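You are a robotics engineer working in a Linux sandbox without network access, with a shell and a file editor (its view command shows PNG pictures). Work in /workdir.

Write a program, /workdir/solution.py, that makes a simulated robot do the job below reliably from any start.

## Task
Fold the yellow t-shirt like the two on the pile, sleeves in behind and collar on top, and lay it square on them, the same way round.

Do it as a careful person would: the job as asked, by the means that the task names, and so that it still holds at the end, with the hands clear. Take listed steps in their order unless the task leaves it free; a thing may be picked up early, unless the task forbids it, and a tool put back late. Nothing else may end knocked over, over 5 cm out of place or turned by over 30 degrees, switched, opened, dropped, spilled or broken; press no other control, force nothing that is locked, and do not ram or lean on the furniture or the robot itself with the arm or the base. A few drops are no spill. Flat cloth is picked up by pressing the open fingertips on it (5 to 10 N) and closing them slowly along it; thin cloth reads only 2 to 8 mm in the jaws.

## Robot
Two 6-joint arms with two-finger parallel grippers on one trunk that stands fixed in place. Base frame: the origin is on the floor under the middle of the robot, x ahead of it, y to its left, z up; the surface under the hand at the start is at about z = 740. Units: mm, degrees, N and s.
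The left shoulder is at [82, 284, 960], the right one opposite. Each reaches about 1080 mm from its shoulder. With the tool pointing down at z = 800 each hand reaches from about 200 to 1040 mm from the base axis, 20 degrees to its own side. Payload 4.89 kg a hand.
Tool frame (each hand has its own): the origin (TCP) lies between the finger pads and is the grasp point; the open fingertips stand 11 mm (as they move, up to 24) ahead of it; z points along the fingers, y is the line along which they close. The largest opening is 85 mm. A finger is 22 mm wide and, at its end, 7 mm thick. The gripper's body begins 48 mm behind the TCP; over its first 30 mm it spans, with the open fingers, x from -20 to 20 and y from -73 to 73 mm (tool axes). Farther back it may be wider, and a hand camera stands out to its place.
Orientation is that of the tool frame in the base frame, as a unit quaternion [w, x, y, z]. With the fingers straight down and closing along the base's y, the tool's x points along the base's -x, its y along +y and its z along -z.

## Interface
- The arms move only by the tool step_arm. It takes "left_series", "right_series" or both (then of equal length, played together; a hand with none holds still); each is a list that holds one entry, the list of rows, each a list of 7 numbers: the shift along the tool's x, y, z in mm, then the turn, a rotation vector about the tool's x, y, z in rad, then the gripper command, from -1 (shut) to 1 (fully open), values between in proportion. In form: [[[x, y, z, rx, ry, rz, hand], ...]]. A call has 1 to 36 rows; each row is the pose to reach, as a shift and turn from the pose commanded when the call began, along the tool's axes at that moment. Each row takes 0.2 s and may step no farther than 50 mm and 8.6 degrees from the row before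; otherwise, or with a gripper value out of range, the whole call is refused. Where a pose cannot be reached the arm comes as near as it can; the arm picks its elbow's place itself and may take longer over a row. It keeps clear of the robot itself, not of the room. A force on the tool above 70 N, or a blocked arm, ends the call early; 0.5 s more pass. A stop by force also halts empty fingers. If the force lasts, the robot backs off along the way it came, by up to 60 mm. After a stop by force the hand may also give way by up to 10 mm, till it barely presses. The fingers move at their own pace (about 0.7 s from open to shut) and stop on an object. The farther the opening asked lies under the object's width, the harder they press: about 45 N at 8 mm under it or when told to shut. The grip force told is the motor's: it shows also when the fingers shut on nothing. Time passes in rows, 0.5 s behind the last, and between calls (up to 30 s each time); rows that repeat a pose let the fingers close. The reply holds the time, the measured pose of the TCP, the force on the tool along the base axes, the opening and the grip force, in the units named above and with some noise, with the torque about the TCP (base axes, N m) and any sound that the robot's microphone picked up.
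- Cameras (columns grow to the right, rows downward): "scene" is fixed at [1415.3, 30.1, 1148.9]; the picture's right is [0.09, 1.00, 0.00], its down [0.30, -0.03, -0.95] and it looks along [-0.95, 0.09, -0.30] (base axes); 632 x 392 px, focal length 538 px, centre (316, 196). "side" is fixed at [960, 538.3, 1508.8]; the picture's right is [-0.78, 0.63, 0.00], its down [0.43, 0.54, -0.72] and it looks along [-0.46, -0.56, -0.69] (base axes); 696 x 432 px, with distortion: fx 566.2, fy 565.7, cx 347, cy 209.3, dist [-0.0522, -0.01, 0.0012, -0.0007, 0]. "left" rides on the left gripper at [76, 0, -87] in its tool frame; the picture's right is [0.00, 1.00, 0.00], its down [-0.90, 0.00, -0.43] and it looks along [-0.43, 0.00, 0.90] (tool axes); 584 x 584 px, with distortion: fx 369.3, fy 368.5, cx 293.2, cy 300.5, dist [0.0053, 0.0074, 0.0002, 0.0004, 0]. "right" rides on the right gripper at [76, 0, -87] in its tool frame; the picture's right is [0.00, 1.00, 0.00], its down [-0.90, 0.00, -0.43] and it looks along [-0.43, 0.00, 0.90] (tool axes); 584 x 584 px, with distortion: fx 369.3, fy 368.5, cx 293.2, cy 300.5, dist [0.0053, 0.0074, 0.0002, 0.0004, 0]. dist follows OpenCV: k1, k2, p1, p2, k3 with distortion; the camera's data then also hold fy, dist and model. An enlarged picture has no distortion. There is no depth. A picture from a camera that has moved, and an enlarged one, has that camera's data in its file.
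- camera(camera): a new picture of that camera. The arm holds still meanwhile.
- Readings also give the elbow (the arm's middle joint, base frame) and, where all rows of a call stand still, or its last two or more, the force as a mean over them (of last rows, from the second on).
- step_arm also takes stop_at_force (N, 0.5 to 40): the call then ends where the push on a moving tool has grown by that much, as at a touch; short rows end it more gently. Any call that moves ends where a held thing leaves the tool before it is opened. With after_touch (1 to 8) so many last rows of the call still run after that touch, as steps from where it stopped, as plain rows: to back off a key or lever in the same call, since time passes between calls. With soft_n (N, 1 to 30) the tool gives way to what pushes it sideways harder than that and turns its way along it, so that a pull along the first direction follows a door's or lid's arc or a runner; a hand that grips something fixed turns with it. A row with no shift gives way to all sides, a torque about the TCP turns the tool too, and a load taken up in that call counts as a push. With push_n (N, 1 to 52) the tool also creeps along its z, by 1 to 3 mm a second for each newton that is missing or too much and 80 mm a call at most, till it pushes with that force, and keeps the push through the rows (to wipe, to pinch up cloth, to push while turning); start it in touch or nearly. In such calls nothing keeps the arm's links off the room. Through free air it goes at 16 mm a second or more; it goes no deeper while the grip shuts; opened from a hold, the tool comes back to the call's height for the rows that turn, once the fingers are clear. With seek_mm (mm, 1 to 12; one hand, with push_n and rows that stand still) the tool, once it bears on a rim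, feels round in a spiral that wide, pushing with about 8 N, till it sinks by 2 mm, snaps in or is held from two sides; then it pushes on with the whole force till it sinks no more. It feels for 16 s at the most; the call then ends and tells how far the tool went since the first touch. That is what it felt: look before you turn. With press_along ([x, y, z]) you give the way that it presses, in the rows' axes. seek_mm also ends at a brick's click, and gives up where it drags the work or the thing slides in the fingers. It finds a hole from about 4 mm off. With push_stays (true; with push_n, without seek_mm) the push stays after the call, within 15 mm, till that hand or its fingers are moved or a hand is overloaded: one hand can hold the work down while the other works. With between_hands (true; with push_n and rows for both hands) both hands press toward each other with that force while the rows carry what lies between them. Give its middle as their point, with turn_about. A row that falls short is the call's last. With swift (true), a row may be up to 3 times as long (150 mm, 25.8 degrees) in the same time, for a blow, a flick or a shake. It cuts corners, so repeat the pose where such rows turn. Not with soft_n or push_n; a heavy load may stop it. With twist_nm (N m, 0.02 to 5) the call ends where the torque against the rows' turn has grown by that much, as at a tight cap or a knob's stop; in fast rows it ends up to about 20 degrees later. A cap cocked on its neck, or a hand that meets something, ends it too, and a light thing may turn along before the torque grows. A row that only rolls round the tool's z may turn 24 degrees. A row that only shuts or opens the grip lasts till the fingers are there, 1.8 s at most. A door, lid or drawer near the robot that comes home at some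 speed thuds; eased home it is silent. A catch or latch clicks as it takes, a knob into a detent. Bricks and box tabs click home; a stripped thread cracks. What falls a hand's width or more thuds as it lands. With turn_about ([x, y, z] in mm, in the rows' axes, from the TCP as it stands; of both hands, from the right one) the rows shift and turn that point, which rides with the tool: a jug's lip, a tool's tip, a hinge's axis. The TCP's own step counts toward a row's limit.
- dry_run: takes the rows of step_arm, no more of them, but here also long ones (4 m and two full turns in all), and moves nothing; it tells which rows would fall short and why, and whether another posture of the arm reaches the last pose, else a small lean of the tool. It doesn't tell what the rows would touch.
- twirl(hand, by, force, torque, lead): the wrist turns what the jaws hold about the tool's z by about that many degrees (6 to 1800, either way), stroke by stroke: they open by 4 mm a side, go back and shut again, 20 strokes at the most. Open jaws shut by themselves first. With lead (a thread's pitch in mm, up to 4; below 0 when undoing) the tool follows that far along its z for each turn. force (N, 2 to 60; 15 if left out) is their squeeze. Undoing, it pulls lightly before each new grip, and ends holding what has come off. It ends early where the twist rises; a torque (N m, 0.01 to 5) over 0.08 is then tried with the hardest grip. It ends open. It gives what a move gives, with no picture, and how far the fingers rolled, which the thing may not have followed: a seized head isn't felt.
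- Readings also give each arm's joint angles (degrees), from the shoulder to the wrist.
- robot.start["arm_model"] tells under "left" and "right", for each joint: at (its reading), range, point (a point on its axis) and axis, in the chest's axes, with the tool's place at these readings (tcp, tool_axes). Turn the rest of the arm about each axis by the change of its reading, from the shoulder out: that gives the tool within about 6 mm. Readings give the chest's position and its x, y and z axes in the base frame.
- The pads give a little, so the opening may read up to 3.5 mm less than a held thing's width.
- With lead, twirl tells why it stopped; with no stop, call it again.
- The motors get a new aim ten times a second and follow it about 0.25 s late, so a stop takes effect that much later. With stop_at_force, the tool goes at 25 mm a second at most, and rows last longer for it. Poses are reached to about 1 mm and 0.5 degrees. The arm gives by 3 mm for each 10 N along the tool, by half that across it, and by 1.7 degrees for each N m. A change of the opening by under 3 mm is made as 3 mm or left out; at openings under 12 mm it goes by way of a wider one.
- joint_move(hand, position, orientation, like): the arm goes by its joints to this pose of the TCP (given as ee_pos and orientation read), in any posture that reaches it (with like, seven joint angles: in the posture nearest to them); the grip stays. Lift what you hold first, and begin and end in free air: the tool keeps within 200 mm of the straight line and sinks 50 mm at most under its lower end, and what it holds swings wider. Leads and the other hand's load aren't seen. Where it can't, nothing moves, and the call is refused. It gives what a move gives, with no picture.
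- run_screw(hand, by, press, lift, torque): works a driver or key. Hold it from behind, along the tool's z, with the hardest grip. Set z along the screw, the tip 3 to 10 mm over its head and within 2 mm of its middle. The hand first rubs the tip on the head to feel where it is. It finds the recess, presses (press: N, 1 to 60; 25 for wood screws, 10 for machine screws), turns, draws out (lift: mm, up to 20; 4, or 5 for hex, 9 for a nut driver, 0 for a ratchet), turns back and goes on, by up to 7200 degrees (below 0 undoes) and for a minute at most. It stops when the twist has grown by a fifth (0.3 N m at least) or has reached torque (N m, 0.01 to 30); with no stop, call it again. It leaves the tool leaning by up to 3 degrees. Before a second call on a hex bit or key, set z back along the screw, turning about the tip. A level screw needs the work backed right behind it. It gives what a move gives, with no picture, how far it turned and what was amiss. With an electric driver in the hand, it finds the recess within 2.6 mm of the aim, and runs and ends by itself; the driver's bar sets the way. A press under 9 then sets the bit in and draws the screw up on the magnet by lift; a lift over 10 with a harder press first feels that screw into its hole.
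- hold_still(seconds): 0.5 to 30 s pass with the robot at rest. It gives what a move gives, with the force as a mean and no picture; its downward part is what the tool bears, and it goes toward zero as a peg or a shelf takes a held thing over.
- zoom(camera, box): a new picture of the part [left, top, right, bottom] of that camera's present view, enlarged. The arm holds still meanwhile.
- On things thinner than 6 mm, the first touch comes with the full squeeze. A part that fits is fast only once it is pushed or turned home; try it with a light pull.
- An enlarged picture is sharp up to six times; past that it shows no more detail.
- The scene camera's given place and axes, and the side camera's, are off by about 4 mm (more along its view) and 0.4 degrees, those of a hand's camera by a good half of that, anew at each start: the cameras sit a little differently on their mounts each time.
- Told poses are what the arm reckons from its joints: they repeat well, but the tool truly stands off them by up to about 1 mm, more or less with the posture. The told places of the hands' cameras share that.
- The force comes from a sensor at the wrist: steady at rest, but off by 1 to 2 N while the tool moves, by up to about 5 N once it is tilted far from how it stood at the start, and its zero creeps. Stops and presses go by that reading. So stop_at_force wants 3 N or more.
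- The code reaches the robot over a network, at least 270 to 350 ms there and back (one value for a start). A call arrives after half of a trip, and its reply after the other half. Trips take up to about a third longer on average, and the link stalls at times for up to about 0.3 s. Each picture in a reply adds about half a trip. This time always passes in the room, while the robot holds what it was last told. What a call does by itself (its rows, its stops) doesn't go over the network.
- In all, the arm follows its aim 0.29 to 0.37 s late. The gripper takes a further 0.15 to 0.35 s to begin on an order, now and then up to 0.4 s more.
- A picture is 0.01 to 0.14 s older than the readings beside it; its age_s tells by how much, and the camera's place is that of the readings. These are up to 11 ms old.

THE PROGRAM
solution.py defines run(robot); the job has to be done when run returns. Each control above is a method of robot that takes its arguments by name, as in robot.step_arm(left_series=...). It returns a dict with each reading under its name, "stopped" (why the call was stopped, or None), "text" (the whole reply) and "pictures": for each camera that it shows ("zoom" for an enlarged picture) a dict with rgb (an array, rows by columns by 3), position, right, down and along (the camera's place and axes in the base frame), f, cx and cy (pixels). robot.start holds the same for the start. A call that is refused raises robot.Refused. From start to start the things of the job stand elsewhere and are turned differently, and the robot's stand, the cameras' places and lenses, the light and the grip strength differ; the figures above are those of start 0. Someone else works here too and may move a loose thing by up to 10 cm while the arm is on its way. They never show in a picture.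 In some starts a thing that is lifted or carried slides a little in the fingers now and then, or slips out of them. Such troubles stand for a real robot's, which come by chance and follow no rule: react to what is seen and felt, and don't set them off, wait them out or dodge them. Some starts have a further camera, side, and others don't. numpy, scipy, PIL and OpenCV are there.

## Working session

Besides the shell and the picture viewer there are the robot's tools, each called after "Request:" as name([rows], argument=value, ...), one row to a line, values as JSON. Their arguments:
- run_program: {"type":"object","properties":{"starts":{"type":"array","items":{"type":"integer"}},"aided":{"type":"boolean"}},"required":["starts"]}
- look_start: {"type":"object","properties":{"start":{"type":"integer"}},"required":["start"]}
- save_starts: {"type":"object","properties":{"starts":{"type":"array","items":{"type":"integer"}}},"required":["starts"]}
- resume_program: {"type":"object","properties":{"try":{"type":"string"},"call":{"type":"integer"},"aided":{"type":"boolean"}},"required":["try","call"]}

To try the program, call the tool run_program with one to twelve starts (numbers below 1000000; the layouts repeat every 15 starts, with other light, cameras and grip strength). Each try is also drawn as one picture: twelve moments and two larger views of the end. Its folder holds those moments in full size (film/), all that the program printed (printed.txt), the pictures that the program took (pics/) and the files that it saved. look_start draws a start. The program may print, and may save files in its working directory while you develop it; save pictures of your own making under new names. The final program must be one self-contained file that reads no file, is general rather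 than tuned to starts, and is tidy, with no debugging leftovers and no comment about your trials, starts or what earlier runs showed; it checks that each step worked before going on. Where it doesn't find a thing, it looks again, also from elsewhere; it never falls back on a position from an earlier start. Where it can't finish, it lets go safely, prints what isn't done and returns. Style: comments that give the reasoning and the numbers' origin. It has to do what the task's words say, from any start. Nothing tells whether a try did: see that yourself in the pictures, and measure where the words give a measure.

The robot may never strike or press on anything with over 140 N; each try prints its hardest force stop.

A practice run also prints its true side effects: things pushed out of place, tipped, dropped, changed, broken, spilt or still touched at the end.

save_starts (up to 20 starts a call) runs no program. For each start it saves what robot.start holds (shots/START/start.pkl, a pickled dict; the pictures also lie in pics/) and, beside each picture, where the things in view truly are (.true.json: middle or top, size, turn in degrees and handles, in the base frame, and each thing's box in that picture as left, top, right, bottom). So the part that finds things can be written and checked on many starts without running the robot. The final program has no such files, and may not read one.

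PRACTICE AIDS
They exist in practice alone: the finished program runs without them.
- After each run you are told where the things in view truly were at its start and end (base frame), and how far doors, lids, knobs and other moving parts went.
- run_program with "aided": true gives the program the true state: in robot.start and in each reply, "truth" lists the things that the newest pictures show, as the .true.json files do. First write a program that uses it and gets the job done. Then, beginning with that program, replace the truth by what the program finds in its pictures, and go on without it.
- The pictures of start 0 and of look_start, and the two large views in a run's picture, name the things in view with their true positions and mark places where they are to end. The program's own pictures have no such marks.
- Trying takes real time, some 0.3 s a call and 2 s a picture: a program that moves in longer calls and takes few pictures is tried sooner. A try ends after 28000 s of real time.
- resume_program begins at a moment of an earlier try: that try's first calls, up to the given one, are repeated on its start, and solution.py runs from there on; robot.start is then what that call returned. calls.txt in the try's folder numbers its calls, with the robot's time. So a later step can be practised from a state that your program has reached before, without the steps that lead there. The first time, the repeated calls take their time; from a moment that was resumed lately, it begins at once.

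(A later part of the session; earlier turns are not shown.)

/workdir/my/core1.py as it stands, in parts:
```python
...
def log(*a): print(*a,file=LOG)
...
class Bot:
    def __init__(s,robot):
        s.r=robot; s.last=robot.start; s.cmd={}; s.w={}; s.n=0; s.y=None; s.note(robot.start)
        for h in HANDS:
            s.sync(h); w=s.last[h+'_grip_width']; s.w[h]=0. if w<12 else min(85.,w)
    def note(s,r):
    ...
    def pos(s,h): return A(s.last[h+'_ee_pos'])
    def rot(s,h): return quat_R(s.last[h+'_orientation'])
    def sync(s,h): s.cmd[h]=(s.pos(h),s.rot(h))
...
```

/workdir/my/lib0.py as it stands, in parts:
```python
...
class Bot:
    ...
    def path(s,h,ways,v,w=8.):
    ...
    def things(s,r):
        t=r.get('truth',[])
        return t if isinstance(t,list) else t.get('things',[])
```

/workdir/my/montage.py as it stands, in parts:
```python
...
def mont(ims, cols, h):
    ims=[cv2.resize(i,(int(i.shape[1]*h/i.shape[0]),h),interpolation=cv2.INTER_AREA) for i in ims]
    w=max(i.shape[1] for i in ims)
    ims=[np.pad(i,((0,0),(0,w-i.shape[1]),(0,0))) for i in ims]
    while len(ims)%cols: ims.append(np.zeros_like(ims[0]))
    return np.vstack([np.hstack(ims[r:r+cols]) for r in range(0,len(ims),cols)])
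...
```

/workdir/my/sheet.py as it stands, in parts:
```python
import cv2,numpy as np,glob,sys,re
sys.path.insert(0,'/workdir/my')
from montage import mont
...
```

```bash
cd /workdir; cat > my/kin.py <<'E'
import numpy as np
def norm(v): return np.linalg.norm(v,axis=-1)
class Arm:
    def __init__(self, model, chest):
        pts, axes = np.array(model['point']), np.array(model['axis'])
        n = axes[1]
        in_plane = lambda v: norm(v - n * (v @ n))
        self.base = chest + pts[0]
        self.upper, self.fore = in_plane(pts[3] - pts[1]), in_plane(pts[4] - pts[3])
        self.d5 = abs((pts[6] - pts[5]) @ axes[5])
        wrist = pts[5] + axes[5] * ((pts[6] - pts[5]) @ axes[5])
        self.d6 = norm(np.array(model['tcp']) - wrist)
        self.side = (wrist - pts[0]) @ n
    def chain(self, p, R):
        z = R[..., 2]
        W = p - self.d6 * z
        d = W - self.base
        rho = np.hypot(d[..., 0], d[..., 1])
        head = np.arctan2(d[..., 1], d[..., 0]) - np.arcsin(np.clip(self.side / rho, -1, 1))
        h = np.stack([np.cos(head), np.sin(head), 0 * head], -1)
        n = np.stack([-np.sin(head), np.cos(head), 0 * head], -1)
        u = np.cross(z, n); u /= norm(u)[..., None]
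        W2 = W - self.d5 * u
        W1 = W2 - self.side * n
        r, up = ((W1 - self.base) * h).sum(-1), (W1 - self.base)[..., 2]
        D = np.hypot(r, up)
        el = np.arctan2(up, r) + np.arccos(np.clip((self.upper**2 + D**2 - self.fore**2) / (2 * self.upper * D), -1, 1))
        E = self.base + self.upper * (h * np.cos(el)[..., None] + np.array([0,0,1.]) * np.sin(el)[..., None])
        roll=np.degrees(np.arctan2((R[...,1]*u).sum(-1),-(R[...,0]*u).sum(-1)))
        return dict(S=self.base+self.side*n, ES=E+self.side*n, E=E, W1=W1, W2=W2, W=W, D=D, rho=rho, roll=roll, head=np.degrees(head), el=np.degrees(el),n=n,u=u)
def seg_dist(a0,a1,b0,b1):
    d1,d2,r=a1-a0,b1-b0,a0-b0
    dot=lambda a,b:(a*b).sum(-1)
    a,e,f,c,b=dot(d1,d1)+1e-9,dot(d2,d2)+1e-9,dot(d2,r),dot(d1,r),dot(d1,d2)
    s=np.clip((b*f-c*e)/(a*e-b*b+1e-9),0,1)
    t=np.clip((b*s+f)/e,0,1); s=np.clip((b*t-c)/a,0,1)
    return norm(r+d1*s[...,None]-d2*t[...,None])
E
cat > my/fitkin.py <<'E'
import pickle,glob,re,sys,numpy as np
sys.path.insert(0,'my'); from kin import *
st=pickle.load(open('shots/0/start.pkl','rb'))
arms={h:Arm(st['arm_model'][h],np.array(st['chest position'])) for h in('left','right')}
print(vars(arms['left']),vars(arms['right']))
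def fails(text,h):
    m=re.search(h+r' hand would fall short: row ([\d, ]+) \(row \d+: ([^;]*);',text)
    return ([int(x) for x in m.group(1).split(',')],m.group(2)) if m else ([], '')
def feats(arm,p,R):
    c=arm.chain(p,R); b=arm.base+0*p
    T=lambda x,y,z:p+R@np.array([x,y,z])
    parts={'grip':(T(0,0,-130),T(0,0,0)),'wr':(c['W'],T(0,0,-130)),'cam':(T(76,0,-87),T(76,0,-87)),'w2':(c['W2'],c['W'])}
    obs={'base':(b-[0,0,162],b+[0,0,20]),'sh':(b,c['S']),'up':(c['S'],c['ES'])}
    f={a+'-'+o:seg_dist(*parts[a],*obs[o]) for a in parts for o in obs}
    q=T(0,0,0); f['beam']=np.hypot(np.maximum(q[...,0]-150,0),np.maximum(q[...,2]-798,0))
    f['rho']=c['rho']; f['D']=c['D']; f['el']=c['el']
    return f,c
OK=[];BAD=[]
for d in('runs/006_start0','runs/006_start2'):
    for ps,text in pickle.load(open(d+'/dry.pkl','rb')):
        rows,why=fails(text,'right'); p=np.array([x[0] for x in ps['right']]);R=np.array([x[1] for x in ps['right']])
        f,c=feats(arms['right'],p,R); keys=list(f); M=np.stack([f[k] for k in keys],1)
        k=rows[0]-1 if rows else len(p)
        if k==0: continue
        OK.append(M[:k])
        if rows: BAD.append((M[k],why,p[k],R[k]))
OK=np.vstack(OK); lo=OK.min(0); print({k:round(v) for k,v in zip(keys,lo)})
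B=np.array([b[0] for b in BAD]); mg=B-lo; mg[:,-1]=999
import collections
print(collections.Counter(keys[i] for i in mg.argmin(1))); print(np.percentile(mg.min(1),[10,50,75,90,97,100]))
for i in np.argsort(-mg.min(1))[:14]: print(BAD[i][1][:25],BAD[i][2].round(),BAD[i][3][:,2].round(2),BAD[i][3][:,0].round(2),keys[mg[i].argmin()],mg[i].min().round(),B[i][-3:].round())
def parts(arm,p,R):
    c=arm.chain(p,R); T=lambda x,y,z:p+R@np.array([x,y,z])
    return {'fing':(T(0,-25,-20),T(0,25,-20)),'grip':(T(0,0,-130),T(0,0,-50)),'wr':(c['W'],T(0,0,-130)),'cam':(T(76,0,-87),T(76,0,-87)),'w2':(c['W2'],c['W']),'w1':(c['W1'],c['W2']),'fore':(c['E'],c['W1'])},c
OK=[];BAD=[];Ds=[]
for d in('runs/006_start10','runs/006_start11'):
    for ps,text in pickle.load(open(d+'/dry.pkl','rb')):
        pa={};ks=[]
        for h in arms:
            rows,why=fails(text,h); p=np.array([x[0] for x in ps[h]]);R=np.array([x[1] for x in ps[h]])
            pa[h],c=parts(arms[h],p,R); ks.append((rows[0]-1 if rows else len(p),why))
            if rows and 'joint 3' in why and rows[0]>1: Ds.append(c['D'][rows[0]-2:rows[0]])
        keys=[(a,b) for a in pa['left'] for b in pa['right'] if list(pa['left']).index(a)<=list(pa['left']).index(b)]
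        M=np.stack([np.minimum(seg_dist(*pa['left'][a],*pa['right'][b]),seg_dist(*pa['left'][b],*pa['right'][a])) for a,b in keys],1)
        k,why=min(ks)
        if k==0: continue
        OK.append(M[:k])
        if 'other' in why: BAD.append(M[k])
OK=np.vstack(OK); lo=OK.min(0); print({'-'.join(k):round(v) for k,v in zip(keys,lo)})
B=np.array(BAD); mg=B-lo; print(collections.Counter(keys[i] for i in mg.argmin(1))); print(np.percentile(mg.min(1),[10,50,75,90,97,100]))
print(np.array(Ds).round()[:12].T)
E
python3 my/fitkin.py
```

```text
{'base': array([ 59.8, 420.1, 960.1]), 'upper': np.float64(424.9853422933814), 'fore': np.float64(391.9670773910924), 'd5': np.float64(99.92790999999993), 'd6': np.float64(242.1300122351902), 'side': np.float64(-134.01144)} {'base': array([  59.8, -419.9,  960.1]), 'upper': np.float64(424.9782182892456), 'fore': np.float64(391.9568516558283), 'd5': np.float64(100.01261), 'd6': np.float64(242.05037507193785), 'side': np.float64(133.95581)}
{'grip-base': 107, 'grip-sh': 100, 'grip-up': 108, 'wr-base': 167, 'wr-sh': 151, 'wr-up': 151, 'cam-base': 106, 'cam-sh': 87, 'cam-up': 100, 'w2-base': 191, 'w2-sh': 146, 'w2-up': 134, 'beam': 4, 'rho': 131, 'D': 146, 'el': 46}
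Counter({'D': 87, 'rho': 66, 'w2-base': 51, 'w2-up': 38, 'grip-up': 38, 'wr-up': 17, 'beam': 16, 'grip-base': 9, 'cam-up': 9, 'wr-sh': 4, 'grip-sh': 3, 'cam-sh': 2, 'wr-base': 2, 'cam-base': 1})
[ -9.25734363  -0.90876239   3.95696631  33.13440271  53.56854215
 113.95177177]
joint 6 at its end (1 is  [ 330. -771.  765.] [ 0.44  0.05 -0.9 ] [ 0.03 -1.   -0.04] w2-up 114.0 [398. 276.  69.]
joint 6 at its end (1 is  [ 334. -317. 1170.] [ 0.14  0.62 -0.77] [ 0.64 -0.65 -0.41] rho 113.0 [243. 450. 129.]
joint 6 at its end (1 is  [ 180. -616. 1170.] [-0.03  0.03 -1.  ] [-0.09 -1.   -0.03] rho 109.0 [240. 465. 130.]
joint 6 at its end (1 is  [ 268. -660.  850.] [ 0.07  0.17 -0.98] [ 0.14 -0.98 -0.16] w2-base 91.0 [341. 258.  99.]
the arm would meet the ro [ 325. -457. 1000.] [ 0.28  0.03 -0.96] [-0.88 -0.4  -0.27] rho 72.0 [202. 263. 143.]
the arm would meet the ro [234. -27. 765.] [ 0.24  0.32 -0.92] [-0.06 -0.94 -0.34] w2-base 65.0 [337. 218.  63.]
the arm would meet the ro [218. -74. 765.] [ 0.2   0.01 -0.98] [-0.72 -0.67 -0.15] beam 64.0 [360. 237.  73.]
the arm would meet the ro [ 352. -405. 1000.] [ 0.43  0.26 -0.86] [-0.57 -0.66 -0.49] rho 63.0 [194. 251. 146.]
the arm would meet the ro [216.  -6. 765.] [ 0.05  0.39 -0.92] [-0.55 -0.76 -0.35] beam 61.0 [351. 230.  65.]
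the arm would meet the ro [216. -60. 765.] [-0.01  0.22 -0.97] [0.27 0.94 0.21] beam 61.0 [344. 220.  73.]
the arm would meet the ro [208. -56. 765.] [-0.02 -0.52 -0.85] [-0.63  0.66 -0.39] beam 54.0 [513. 411.  64.]
the arm would meet the ro [ 177. -539. 1170.] [-0.27 -0.44 -0.86] [ 0.17 -0.9   0.41] rho 53.0 [184. 399. 143.]
the arm would meet the ro [ 207. -196.  765.] [-0.2  -0.22 -0.96] [ 0.39  0.88 -0.28] beam 52.0 [338. 224.  83.]
the arm would meet the ro [ 266. -547. 1000.] [ 0.13 -0.15 -0.98] [-0.61  0.77 -0.2 ] cam-up 52.0 [198. 263. 144.]
{'fing-fing': 16, 'fing-grip': 38, 'fing-wr': 98, 'fing-cam': 41, 'fing-w2': 186, 'fing-w1': 186, 'fing-fore': 213, 'grip-grip': 21, 'grip-wr': 16, 'grip-cam': 4, 'grip-w2': 78, 'grip-w1': 78, 'grip-fore': 128, 'wr-wr': 3, 'wr-cam': 22, 'wr-w2': 1, 'wr-w1': 2, 'wr-fore': 60, 'cam-cam': 8, 'cam-w2': 119, 'cam-w1': 119, 'cam-fore': 142, 'w2-w2': 0, 'w2-w1': 1, 'w2-fore': 60, 'w1-w1': 37, 'w1-fore': 100, 'fore-fore': 224}
Counter({('fing', 'wr'): 16, ('cam', 'w2'): 13, ('fing', 'w2'): 11, ('fing', 'cam'): 9, ('fing', 'fing'): 5, ('grip', 'cam'): 2, ('fore', 'fore'): 1, ('fing', 'grip'): 1})
[13.10266597 26.46940828 38.68971188 51.3267916  58.07958674 74.0974758 ]
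[[821. 820. 817. 821. 820. 821. 820. 820. 820. 817. 817. 821.]
 [827. 826. 822. 824. 824. 827. 823. 826. 822. 822. 822. 827.]]
```

```bash
cd /workdir; cat > my/fitkin2.py <<'E'
exec(open('my/fitkin.py').read().split("def feats")[0].replace('print(vars','(vars'))
def margin(arm,p,R):
    c=arm.chain(p,R); b=arm.base+0*p
    T=lambda x,y,z:p+R@np.array([x,y,z])
    own=[(b-[0,0,162],b),(b,c['S']),(c['S'],c['ES'])]
    beam=(np.array([120,-600,768.])+0*p,np.array([120,600,768.])+0*p)
    f={}
    for nm,seg,r,rb in(('grip',(T(0,0,-130),T(0,0,0)),132,120),('cam',(T(76,0,-87),)*2,115,90),('wr',(c['W'],T(0,0,-130)),160,110),('w2',(c['W2'],c['W']),152,110)):
        f[nm]=np.min([seg_dist(*seg,*o) for o in own],0)-r
        f[nm+'beam']=seg_dist(*seg,*beam)-rb
    f['D']=c['D']-160; f['rho']=c['rho']-150; f['el']=(138-c['el'])*3; f['roll']=(168-abs(c['roll']))*3
    return f,c
OK=[];BAD=[]
for d in('runs/006_start0','runs/006_start2'):
    for ps,text in pickle.load(open(d+'/dry.pkl','rb')):
        rows,why=fails(text,'right'); p=np.array([x[0] for x in ps['right']]);R=np.array([x[1] for x in ps['right']])
        f,c=margin(arms['right'],p,R); keys=list(f); M=np.stack([f[k] for k in keys],1)
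        k=rows[0]-1 if rows else len(p)
        if k==0: continue
        m=M.min(1); mine=np.argmax(m<0) if (m<0).any() else len(p)
        OK.append(((k-mine)*12.5,keys[M[min(mine,len(p)-1)].argmin()]))
        if mine>k: print(why[:25],p[k].round(),R[k][:,2].round(2),R[k][:,0].round(2),keys[M[k].argmin()],m[k].round(),c['roll'][k].round(),c['el'][k].round(),c['D'][k].round())
print(np.percentile([o[0] for o in OK],[0,3,10,50,90,100]))
for k in keys:
    v=[o[0] for o in OK if o[1]==k]
    if v: print(k,len(v),np.percentile(v,[0,10,50,90]))
E
python3 my/fitkin2.py
```

```text
the arm would meet the ro [ 290. -432.  850.] [ 0.09  0.45 -0.89] [-0.81 -0.49 -0.33] wr 1.0 -102.0 121.0 178.0
the arm would meet the ro [ 223. -276.  850.] [-0.38  0.46 -0.8 ] [-0.14  0.83  0.54] wr 4.0 47.0 112.0 196.0
[-12.5    0.    12.5   25.    76.25 287.5 ]
grip 16 [12.5  12.5  18.75 25.  ]
gripbeam 67 [ 12.5  25.   50.  125. ]
cam 4 [ 0.    3.75 12.5  21.25]
cambeam 7 [ 25.   40.   62.5 152.5]
wr 7 [-12.5 -12.5   0.   12.5]
w2 130 [12.5 12.5 12.5 25. ]
el 113 [ 0.  12.5 50.  75. ]
roll 16 [ 25.    25.    37.5  168.75]
```

```bash
cd /workdir; mkdir -p src; cat > src/a_geom.py <<'E'
import itertools

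import cv2
import numpy as np
from scipy import ndimage
from scipy.spatial.transform import Rotation

HANDS = ("left", "right")
UP = np.array([0.0, 0.0, 1.0])
TOOL_DOWN = np.diag([-1.0, 1.0, -1.0])       # fingers down, closing along the base's y
CAMERA = np.array([76.0, 0.0, -87.0])        # a hand's camera, in its tool frame
CAMERA_LEAN = 25.6                           # degrees from the tool's z to that camera's axis
WIDE = 85.0                                  # the largest opening


class GiveUp(Exception):
    """The job can't go on; the text says why."""


# ---------------------------------------------------------------- geometry

def vec(*values):
    return np.array(values, float)


def norm(v):
    return np.linalg.norm(v, axis=-1)


def unit(v):
    return v / (norm(v) + 1e-9)


def dot(a, b):
    return (a * b).sum(-1)


def lift(xy, z):
    return vec(xy[0], xy[1], z)


def way(degrees):
    return vec(np.cos(np.radians(degrees)), np.sin(np.radians(degrees)))


def bearing(v):
    return np.degrees(np.arctan2(v[1], v[0]))


def left_of(v):
    return vec(-v[1], v[0])


def wrap(degrees):
    return (degrees + 180) % 360 - 180


def turn(axis, degrees):
    """Rotation matrix about an axis; a stack of them for an array of angles."""
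    return Rotation.from_rotvec(np.multiply.outer(np.radians(degrees), axis)).as_matrix()


def pointing(yaw, towards=None, lean=0.0):
    """Fingers down, turned by yaw, then leant so that they point a little along `towards`."""
    rot = turn(UP, yaw) @ TOOL_DOWN
    return rot if towards is None else turn(lift(-left_of(towards), 0), lean) @ rot


def tip_ahead(opening):
    """How far the fingertips stand ahead of the TCP. They swing on 57 mm links, from 11 mm
    when open to 24 mm when shut."""
    return np.sqrt(57.0 ** 2 - (opening / 2 - 6) ** 2) - 32.8


def gap(a0, a1, b0, b1):
    """Distance between the segments a0-a1 and b0-b1 (also for arrays of segments)."""
    da, db, off = a1 - a0, b1 - b0, a0 - b0
    aa, bb, ab = dot(da, da) + 1e-9, dot(db, db) + 1e-9, dot(da, db)
    ao, bo = dot(da, off), dot(db, off)
    s = np.clip((ab * bo - ao * bb) / (aa * bb - ab * ab + 1e-9), 0, 1)
    t = np.clip((ab * s + bo) / bb, 0, 1)
    s = np.clip((ab * t - ao) / aa, 0, 1)
    return norm(off + da * s[..., None] - db * t[..., None])


class Arm:
    """One arm's kinematics in closed form, elbow up, with the lengths of robot.start's model."""

    def __init__(self, model, chest):
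        points, axes = np.array(model["point"]), np.array(model["axis"])
        normal = axes[1]
        upper, fore = points[3] - points[1], points[4] - points[3]
        self.base = chest + points[0]
        self.upper = norm(upper - normal * (upper @ normal))
        self.fore = norm(fore - normal * (fore @ normal))
        step = (points[6] - points[5]) @ axes[5]
        wrist = points[5] + axes[5] * step
        self.wrist_link = abs(step)
        self.hand_link = norm(np.array(model["tcp"]) - wrist)
        self.offset = (wrist - points[0]) @ normal

    def solve(self, pos, rot):
        """The links as (end, end, radius), and the mm to spare before a joint's limit."""
        wrist = pos - self.hand_link * rot[..., 2]
        out = wrist - self.base
        radius = norm(out[..., :2])
        head = np.arctan2(out[..., 1], out[..., 0]) - np.arcsin(np.clip(self.offset / radius, -1, 1))
        ahead = np.stack([np.cos(head), np.sin(head), 0 * head], -1)
        aside = np.cross(UP, ahead)
        link = np.cross(rot[..., 2], aside)
        link /= norm(link)[..., None] + 1e-9
        bend = wrist - self.wrist_link * link
        fore_end = bend - self.offset * aside
        level, up = dot(fore_end - self.base, ahead), (fore_end - self.base)[..., 2]
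        span = np.hypot(level, up)
        rise = np.arctan2(up, level) + np.arccos(np.clip(
            (self.upper ** 2 + span ** 2 - self.fore ** 2) / (2 * self.upper * span), -1, 1))
        elbow = self.base + self.upper * (ahead * np.cos(rise)[..., None] + UP * np.sin(rise)[..., None])
        roll = np.degrees(np.arctan2(dot(rot[..., 1], link), -dot(rot[..., 0], link)))
        base, shoulder = self.base + 0 * wrist, self.base + self.offset * aside
        flange, camera = pos - 130 * rot[..., 2], pos + rot @ CAMERA
        links = {"foot": (base - 162 * UP, base, 65), "shoulder": (base, shoulder, 65),
                 "upper": (shoulder, elbow + self.offset * aside, 65), "fore": (elbow, fore_end, 55),
                 "bend": (fore_end, bend, 55), "wrist": (bend, wrist, 58), "flange": (wrist, flange, 60),
                 "gripper": (flange, pos - 25 * rot[..., 2], 48), "camera": (camera, camera, 30)}
        # Short of a straight elbow, of a wrist over the first axis, of an upper arm leant far
        # back and of the last joint's 175 degrees; a degree counts as 3 mm.
        spare = np.min([self.upper + self.fore - 10 - span, span - 160, radius - 150,
                        3 * (138 - np.degrees(rise)), 3 * (168 - abs(roll))], 0)
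        return links, spare

    def spare(self, pos, rot):
        """Mm to spare at this pose; below 0 the arm would stop short of it."""
        links, spare = self.solve(pos, rot)
        # The front edge of the beam that carries both arms.
        beam = [vec(self.base[0] + 60, y, self.base[2] - 192) + 0 * pos for y in (-600, 600)]
        # The distances at which the robot stops these parts short of its own arm and of the beam.
        for part, own, front in (("gripper", 132, 105), ("camera", 115, 85),
                                 ("flange", 168, 110), ("wrist", 152, 110)):
            ends = links[part][:2]
            spare = np.minimum(spare, gap(*ends, *beam) - front)
            for other in ("foot", "shoulder", "upper"):
                spare = np.minimum(spare, gap(*ends, *links[other][:2]) - own)
        return spare


def between_arms(first, second):
    """The least distance between two arms' links."""
    return np.min([gap(a0, a1, b0, b1) - ra - rb
                   for a0, a1, ra in first.values() for b0, b1, rb in second.values()], 0)

E
cat > src/b_see.py <<'E'

# ---------------------------------------------------------------- pictures

def project(picture, points):
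    """Pixel column and row of points in the base frame; far off the picture if out of view."""
    ray = points - picture["position"]
    depth = ray @ picture["along"]
    x, y = ray @ picture["right"] / np.maximum(depth, 1), ray @ picture["down"] / np.maximum(depth, 1)
    r2 = x * x + y * y
    if picture.get("dist") is not None:
        k1, k2, p1, p2, k3 = picture["dist"]
        gain = 1 + r2 * (k1 + r2 * (k2 + r2 * k3))
        x, y = (x * gain + 2 * p1 * x * y + p2 * (r2 + 2 * x * x),
                y * gain + p1 * (r2 + 2 * y * y) + 2 * p2 * x * y)
    column = np.where((depth < 1) | (r2 > 1.6), -1e4, picture["cx"] + picture["f"] * x)
    return column, picture["cy"] + picture.get("fy", picture["f"]) * y


def disc(radius):
    size = 2 * int(round(radius)) + 1
    return cv2.getStructuringElement(cv2.MORPH_ELLIPSE, (size, size))


def morph(mask, operation, radius):
    return cv2.morphologyEx(mask.astype(np.uint8), operation, disc(radius)) > 0


def largest(mask):
    labels, count = ndimage.label(mask)
    return labels == 1 + np.argmax(np.bincount(labels.ravel())[1:]) if count else mask


def is_yellow(rgb):
    """Yellow has much more of both red and green than of blue, in shade or glare: the share is
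    0.25 and more for the shirt, and near or under 0 for grey, green, red and blue things."""
    warm = np.minimum(rgb[..., 0], rgb[..., 1])
    return (warm - rgb[..., 2] > 0.15 * (warm + rgb[..., 2]) + 3) & (rgb[..., 0] > 0.9 * rgb[..., 1])


def tint(rgb):
    """Colour without brightness: red and blue against green, as logarithms."""
    logs = np.log(rgb + 12.0)
    return logs[..., [0, 2]] - logs[..., [1]]


class Grid:
    """A level raster, seen from above with the base's x up and its y to the left."""

    def __init__(self, centre, half, cell):
        self.cell = cell
        self.corner = np.asarray(centre[:2]) + half
        self.shape = tuple(np.ceil(2 * (half + np.zeros(2)) / cell).astype(int))
        self.xy = self.place(np.stack(np.indices(self.shape), -1))

    def place(self, cells):
        return self.corner - np.asarray(cells) * self.cell

    def read(self, raster, xy, outside=0.0):
        cells = (self.corner - np.asarray(xy)) / self.cell
        values = ndimage.map_coordinates(raster, cells.reshape(-1, 2).T, output=float, order=1, cval=outside)
        return values.reshape(cells.shape[:-1])

    def view(self, picture, z):
        """The picture thrown on this raster at height z, and where it shows that level."""
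        column, row = project(picture, np.dstack([self.xy, np.full(self.shape, z)]))
        maps = column.astype(np.float32), row.astype(np.float32)
        rgb = cv2.remap(picture["rgb"].astype(np.float32), *maps, cv2.INTER_LINEAR)
        return rgb, cv2.remap(picture["clear"], *maps, cv2.INTER_NEAREST) > 0

    def depth(self, mask):
        """Signed distance to the mask's edge in mm, above 0 inside."""
        inside, outside = (cv2.distanceTransform(np.pad(m, 1).astype(np.uint8), cv2.DIST_L2, 5)[1:-1, 1:-1]
                           for m in (mask, ~mask))
        outside = cv2.distanceTransform((~mask).astype(np.uint8), cv2.DIST_L2, 5)
        return self.cell * np.where(mask, inside - 0.5, 0.5 - outside)

    def outline(self, mask, step=2.0):
        """The mask's outer edge, anticlockwise from above, as points `step` mm apart."""
        found = cv2.findContours(mask.astype(np.uint8), cv2.RETR_EXTERNAL, cv2.CHAIN_APPROX_NONE)[0]
        line = self.place(max(found, key=len)[:, 0, ::-1])
        line = ndimage.gaussian_filter1d(line, 1.2, axis=0, mode="wrap")
        if np.sum(line[:, 0] * np.roll(line[:, 1], -1) - line[:, 1] * np.roll(line[:, 0], -1)) < 0:
            line = line[::-1]
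        line = np.vstack([line, line[:1]])
        run = np.r_[0, np.cumsum(norm(np.diff(line, axis=0)))]
        return np.stack([np.interp(np.arange(0, run[-1], step), run, line[:, k]) for k in (0, 1)], 1)


def clear_of_robot(picture, pos, rot, opening, other_links):
    """The pixels of a hand's picture that neither its own fingers nor the other arm cover."""
    clear = np.ones(picture["rgb"].shape[:2], np.uint8)
    half = opening / 2

    def blank(points):
        column, row = project({**picture, "dist": None}, points)
        pixels = np.stack([column, row], 1)[column > -9e3]
        if len(pixels) > 2:
            cv2.fillConvexPoly(clear, cv2.convexHull(pixels.astype(np.int32)), 0)

    # Each finger's pad and its links, and the palm, as boxes in the tool frame with 3 mm to spare.
    boxes = [((-22, 22), (-40, 40), (-75, -44))]
    for side in (-1, 1):
        boxes.append(((-14, 14), (side * (half - 3), side * (half + 13)), (-30, tip_ahead(opening) + 3)))
        boxes.append(((-17, 19), (side * (half - 12), side * (half + 34)), (-60, tip_ahead(opening) - 36)))
    for box in boxes:
        blank(pos + np.array(list(itertools.product(*box))) @ rot.T)
    ball = np.array([unit(vec(*v)) for v in itertools.product((-1, 0, 1), repeat=3)])
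    for start, end, radius in other_links.values():
        for first, second in itertools.pairwise(np.linspace(start, end, 6)):
            blank(np.vstack([first + ball * (radius + 25), second + ball * (radius + 25)]))
    return clear


def fit_line(points):
    """A point on the best line, its way (first point to last) and the points' RMS distance."""
    middle = points.mean(0)
    along = np.linalg.svd(points - middle, full_matrices=False)[2][0]
    along = along * np.sign(along @ (points[-1] - points[0]) + 1e-9)
    return middle, along, float(np.std((points - middle) @ left_of(along)))


def crossing(first, second):
    (p, u), (q, v) = first[:2], second[:2]
    return p + u * ((q - p) @ left_of(v)) / (u @ left_of(v))


class Frame:
    """A garment's own axes: u across it to the left, v along it towards the collar."""

    def __init__(self, origin, axis):
        self.origin, self.axis, self.across = np.asarray(origin, float), unit(axis), left_of(unit(axis))

    def at(self, u, v):
        return self.origin + np.multiply.outer(u, self.across) + np.multiply.outer(v, self.axis)

    def own(self, xy):
        return (xy - self.origin) @ self.across, (xy - self.origin) @ self.axis


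class Cloth:
    """The yellow shirt's outline as seen from above."""

    def __init__(self, grid, rgb, seen):
        self.grid, self.rgb, self.seen = grid, rgb, seen
        self.yellow = largest(morph(is_yellow(rgb) & seen, cv2.MORPH_OPEN, 1))
        self.mask = ndimage.binary_fill_holes(self.yellow)
        self.area = self.mask.sum() * grid.cell ** 2
        # Even a tight heap covers a hand's breadth squared.
        self.found = self.area > 100 ** 2
        if self.found:
            self.centre = grid.xy[self.mask].mean(0)
            self.edge = grid.outline(self.mask)
            self.depth = grid.depth(self.mask)
            rim = morph(self.mask, cv2.MORPH_DILATE, 2) & ~self.mask
            self.whole = (rim & ~seen).sum() < 10 and not (self.mask[[0, -1]].any() or self.mask[:, [0, -1]].any())

    def inside(self, xy):
        return self.grid.read(self.depth, xy, -99.0)

    def stretch(self, start, end):
        """The outline between two of its point numbers, going anticlockwise."""
        return self.edge[np.arange(start, start + (end - start) % len(self.edge) + 1) % len(self.edge)]

    def corners(self, arm=36.0, sharper=128.0):
        """Point numbers of the outline's outward corners, as measured over `arm` mm to each side."""
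        steps = int(arm / 2)
        before, after = self.edge - np.roll(self.edge, steps, 0), np.roll(self.edge, -steps, 0) - self.edge
        bend = np.degrees(np.arctan2(before[:, 0] * after[:, 1] - before[:, 1] * after[:, 0], dot(before, after)))
        peak = bend == ndimage.maximum_filter1d(bend, 2 * steps + 1, mode="wrap")
        return np.flatnonzero(peak & (bend > 180 - sharper))

    def reach(self, start, direction):
        """How far the cloth goes from a point along a direction; 0 if there is none that way."""
        run = np.arange(0, 600.0)
        on = np.flatnonzero(self.inside(start + np.outer(run, direction)) > 0)
        return float(run[on[-1]]) if len(on) else 0.0

    def print_area(self):
        """Square mm of print that show: the front has one, redder than the cloth but as bright."""
        red, green = (cv2.GaussianBlur(self.rgb[..., k], (0, 0), 1.5) for k in (0, 1))
        core = self.depth > 4
        share = green / (red + 1)
        spot = core & (share < np.median(share[core]) - 0.11) & (red > 0.88 * np.median(red[core]))
        return largest(morph(spot, cv2.MORPH_OPEN, 2)).sum() * self.grid.cell ** 2


class Hem:
    """A straight edge between two square corners, with the side seams that run up from them."""

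    def __init__(self, cloth, start, end):
        edge = cloth.stretch(start, end)
        self.line = fit_line(edge[8:-8])
        # The outline runs anticlockwise: down the left seam, along the hem and up the right seam.
        self.seams = {1: fit_line(cloth.stretch(start - 75, start - 10)[::-1]),
                      -1: fit_line(cloth.stretch(end + 10, end + 75))}
        self.corner = {1: edge[0], -1: edge[-1]}
        axis = unit(self.seams[1][1] + self.seams[-1][1])
        self.frame = Frame((edge[0] + edge[-1]) / 2, axis)
        self.width = (self.seams[1][0] - self.seams[-1][0]) @ self.frame.across
        splay = abs(wrap(bearing(self.seams[1][1]) - bearing(self.seams[-1][1])))
        skew = abs(wrap(bearing(axis) - bearing(left_of(self.line[1]))))
        crooked = self.line[2] + self.seams[1][2] + self.seams[-1][2]
        # About 1 for a shirt that lies open, and over 3 for the chance edges of a heap.
        self.fault = splay / 15 + skew / 15 + crooked / 7


def find_hem(cloth, least, most):
    """The best pair of corners between `least` and `most` mm apart that looks like a hem."""
    hems = []
    for start, end in itertools.permutations(cloth.corners(), 2):
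        chord = norm(cloth.edge[start] - cloth.edge[end])
        if least < chord < most and 2 * len(cloth.stretch(start, end)) < 1.25 * chord:
            hems.append(Hem(cloth, start, end))
    return sorted(hems, key=lambda hem: hem.fault)

E
cat > my/off.py <<'E'
import pickle,glob,sys,json
exec(open('/workdir/src/a_geom.py').read()); exec(open('/workdir/src/b_see.py').read())
sys.path.insert(0,'/workdir/my'); from montage import mont
ST=pickle.load(open('/workdir/shots/0/start.pkl','rb'))
ARMS={h:Arm(ST['arm_model'][h],np.array(ST['chest position'])) for h in HANDS}
def qR(q): return Rotation.from_quat(np.roll(q,-1)).as_matrix()
def prep(p,r,h=None):
    if h is None: h=min(HANDS,key=lambda h:norm(np.array(r[h+'_ee_pos'])-p['position']))
    o=HANDS[h=='left']
    p['clear']=clear_of_robot(p,np.array(r[h+'_ee_pos']),qR(r[h+'_orientation']),r[h+'_grip_width'],ARMS[o].solve(np.array(r[o+'_ee_pos']),qR(r[o+'_orientation']))[0]); return p
def load(f):
    d=pickle.load(open(f,'rb')); p=d['pic']; p['rgb']=cv2.imdecode(p['rgb'],1)
    if 'clear' not in p or p['clear'] is None: prep(p,d['read'])
    return p,d.get('truth'),d
def px(g,xy): return tuple(int(round(v)) for v in ((g.corner-xy)/g.cell)[::-1])
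def bgr(rgb): return np.ascontiguousarray(np.clip(rgb,0,255).astype(np.uint8)[:,:,::-1])
def text(im,s,y=14): cv2.putText(im,s,(3,y),0,.45,(0,0,0),3); cv2.putText(im,s,(3,y),0,.45,(255,255,255),1)
E
cat > my/t1.py <<'E'
exec(open('/workdir/my/off.py').read())
ims=[]
fs=[f for s in (0,5,11,15,17,25,29) for f in sorted(glob.glob(f'runs/005_start{s}/p*lay*.pkl'))]+[f for s in (0,10,11,14) for f in sorted(glob.glob(f'runs/005_start{s}/p05*.pkl'))]
for f in fs:
    p,t,_=load(f); g=Grid(t['centre'],320,2.); rgb,seen=g.view(p,744); c=Cloth(g,rgb,seen); im=bgr(rgb*(0.5+0.5*seen[...,None]))
    for q in c.edge[::2]: im[px(g,q)[::-1]]=(255,0,0)
    for i in c.corners(): cv2.circle(im,px(g,c.edge[i]),3,(0,0,255),1)
    hs=find_hem(c,230,380)
    if hs: cv2.line(im,px(g,hs[0].corner[1]),px(g,hs[0].corner[-1]),(255,0,255),1); cv2.line(im,px(g,hs[0].frame.origin),px(g,hs[0].frame.at(0,400)),(255,0,255),1)
    text(im,f[14:-4]+f' A={c.area/1000:.0f} pr={c.print_area():.0f} {c.whole}'); text(im,' '.join(f'{h.fault:.1f}/{h.width:.0f}' for h in hs),30); ims.append(im)
cv2.imwrite('my/v.png',mont(ims,6,320))
E
rm -f my/v.png; python3 my/t1.py
```

```text
Traceback (most recent call last):
  File "/workdir/my/t1.py", line 5, in <module>
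    p,t,_=load(f); g=Grid(t['centre'],320,2.); rgb,seen=g.view(p,744); c=Cloth(g,rgb,seen); im=bgr(rgb*(0.5+0.5*seen[...,None]))
          ~~~~^^^
  File "<string>", line 13, in load
  File "<string>", line 8, in prep
  File "<string>", line 8, in <lambda>
KeyError: 'left_ee_pos'
```

View /workdir/my/v.png

```text
The path /workdir/my/v.png does not exist. Please provide a valid path.
```

```bash
cd /workdir; ls; ls my src runs; cat src/a_geom.py
```

```text
my
pics
runs
shots
solution.py
src
start0
my:
core1.py
e1.py
e2.py
e3.py
e4.py
fitkin.py
fitkin2.py
ids.py
kin.py
lg.py
lib0.py
m_left.png
m_ortho.png
m_right.png
m_scene.png
m_side.png
montage.py
off.py
ortho0.py
sheet.py
t1.py

runs:
002_start0
003_start0
003_start10
003_start2
005_start0
005_start10
005_start11
005_start14
005_start15
005_start17
005_start2
005_start20
005_start25
005_start29
005_start5
005_start6
006_start0
006_start10
006_start11
006_start2

src:
a_geom.py
b_see.py
import itertools

import cv2
import numpy as np
from scipy import ndimage
from scipy.spatial.transform import Rotation

HANDS = ("left", "right")
UP = np.array([0.0, 0.0, 1.0])
TOOL_DOWN = np.diag([-1.0, 1.0, -1.0])       # fingers down, closing along the base's y
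CAMERA = np.array([76.0, 0.0, -87.0])        # a hand's camera, in its tool frame
CAMERA_LEAN = 25.6                           # degrees from the tool's z to that camera's axis
WIDE = 85.0                                  # the largest opening


class GiveUp(Exception):
    """The job can't go on; the text says why."""


# ---------------------------------------------------------------- geometry

def vec(*values):
    return np.array(values, float)


def norm(v):
    return np.linalg.norm(v, axis=-1)


def unit(v):
    return v / (norm(v) + 1e-9)


def dot(a, b):
    return (a * b).sum(-1)


def lift(xy, z):
    return vec(xy[0], xy[1], z)


def way(degrees):
    return vec(np.cos(np.radians(degrees)), np.sin(np.radians(degrees)))


def bearing(v):
    return np.degrees(np.arctan2(v[1], v[0]))


def left_of(v):
    return vec(-v[1], v[0])


def wrap(degrees):
    return (degrees + 180) % 360 - 180


def turn(axis, degrees):
    """Rotation matrix about an axis; a stack of them for an array of angles."""
    return Rotation.from_rotvec(np.multiply.outer(np.radians(degrees), axis)).as_matrix()


def pointing(yaw, towards=None, lean=0.0):
    """Fingers down, turned by yaw, then leant so that they point a little along `towards`."""
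    rot = turn(UP, yaw) @ TOOL_DOWN
    return rot if towards is None else turn(lift(-left_of(towards), 0), lean) @ rot


def tip_ahead(opening):
    """How far the fingertips stand ahead of the TCP. They swing on 57 mm links, from 11 mm
    when open to 24 mm when shut."""
    return np.sqrt(57.0 ** 2 - (opening / 2 - 6) ** 2) - 32.8


def gap(a0, a1, b0, b1):
    """Distance between the segments a0-a1 and b0-b1 (also for arrays of segments)."""
    da, db, off = a1 - a0, b1 - b0, a0 - b0
    aa, bb, ab = dot(da, da) + 1e-9, dot(db, db) + 1e-9, dot(da, db)
    ao, bo = dot(da, off), dot(db, off)
    s = np.clip((ab * bo - ao * bb) / (aa * bb - ab * ab + 1e-9), 0, 1)
    t = np.clip((ab * s + bo) / bb, 0, 1)
    s = np.clip((ab * t - ao) / aa, 0, 1)
    return norm(off + da * s[..., None] - db * t[..., None])


class Arm:
    """One arm's kinematics in closed form, elbow up, with the lengths of robot.start's model."""

    def __init__(self, model, chest):
        points, axes = np.array(model["point"]), np.array(model["axis"])
        normal = axes[1]
        upper, fore = points[3] - points[1], points[4] - points[3]
        self.base = chest + points[0]
        self.upper = norm(upper - normal * (upper @ normal))
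        self.fore = norm(fore - normal * (fore @ normal))
        step = (points[6] - points[5]) @ axes[5]
        wrist = points[5] + axes[5] * step
        self.wrist_link = abs(step)
        self.hand_link = norm(np.array(model["tcp"]) - wrist)
        self.offset = (wrist - points[0]) @ normal

    def solve(self, pos, rot):
        """The links as (end, end, radius), and the mm to spare before a joint's limit."""
        wrist = pos - self.hand_link * rot[..., 2]
        out = wrist - self.base
        radius = norm(out[..., :2])
        head = np.arctan2(out[..., 1], out[..., 0]) - np.arcsin(np.clip(self.offset / radius, -1, 1))
        ahead = np.stack([np.cos(head), np.sin(head), 0 * head], -1)
        aside = np.cross(UP, ahead)
        link = np.cross(rot[..., 2], aside)
        link /= norm(link)[..., None] + 1e-9
        bend = wrist - self.wrist_link * link
        fore_end = bend - self.offset * aside
        level, up = dot(fore_end - self.base, ahead), (fore_end - self.base)[..., 2]
        span = np.hypot(level, up)
        rise = np.arctan2(up, level) + np.arccos(np.clip(
            (self.upper ** 2 + span ** 2 - self.fore ** 2) / (2 * self.upper * span), -1, 1))
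        elbow = self.base + self.upper * (ahead * np.cos(rise)[..., None] + UP * np.sin(rise)[..., None])
        roll = np.degrees(np.arctan2(dot(rot[..., 1], link), -dot(rot[..., 0], link)))
        base, shoulder = self.base + 0 * wrist, self.base + self.offset * aside
        flange, camera = pos - 130 * rot[..., 2], pos + rot @ CAMERA
        links = {"foot": (base - 162 * UP, base, 65), "shoulder": (base, shoulder, 65),
                 "upper": (shoulder, elbow + self.offset * aside, 65), "fore": (elbow, fore_end, 55),
                 "bend": (fore_end, bend, 55), "wrist": (bend, wrist, 58), "flange": (wrist, flange, 60),
                 "gripper": (flange, pos - 25 * rot[..., 2], 48), "camera": (camera, camera, 30)}
        # Short of a straight elbow, of a wrist over the first axis, of an upper arm leant far
        # back and of the last joint's 175 degrees; a degree counts as 3 mm.
        spare = np.min([self.upper + self.fore - 10 - span, span - 160, radius - 150,
                        3 * (138 - np.degrees(rise)), 3 * (168 - abs(roll))], 0)
        return links, spare

    def spare(self, pos, rot):
        """Mm to spare at this pose; below 0 the arm would stop short of it."""
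        links, spare = self.solve(pos, rot)
        # The front edge of the beam that carries both arms.
        beam = [vec(self.base[0] + 60, y, self.base[2] - 192) + 0 * pos for y in (-600, 600)]
        # The distances at which the robot stops these parts short of its own arm and of the beam.
        for part, own, front in (("gripper", 132, 105), ("camera", 115, 85),
                                 ("flange", 168, 110), ("wrist", 152, 110)):
            ends = links[part][:2]
            spare = np.minimum(spare, gap(*ends, *beam) - front)
            for other in ("foot", "shoulder", "upper"):
                spare = np.minimum(spare, gap(*ends, *links[other][:2]) - own)
        return spare


def between_arms(first, second):
    """The least distance between two arms' links."""
    return np.min([gap(a0, a1, b0, b1) - ra - rb
                   for a0, a1, ra in first.values() for b0, b1, rb in second.values()], 0)
```

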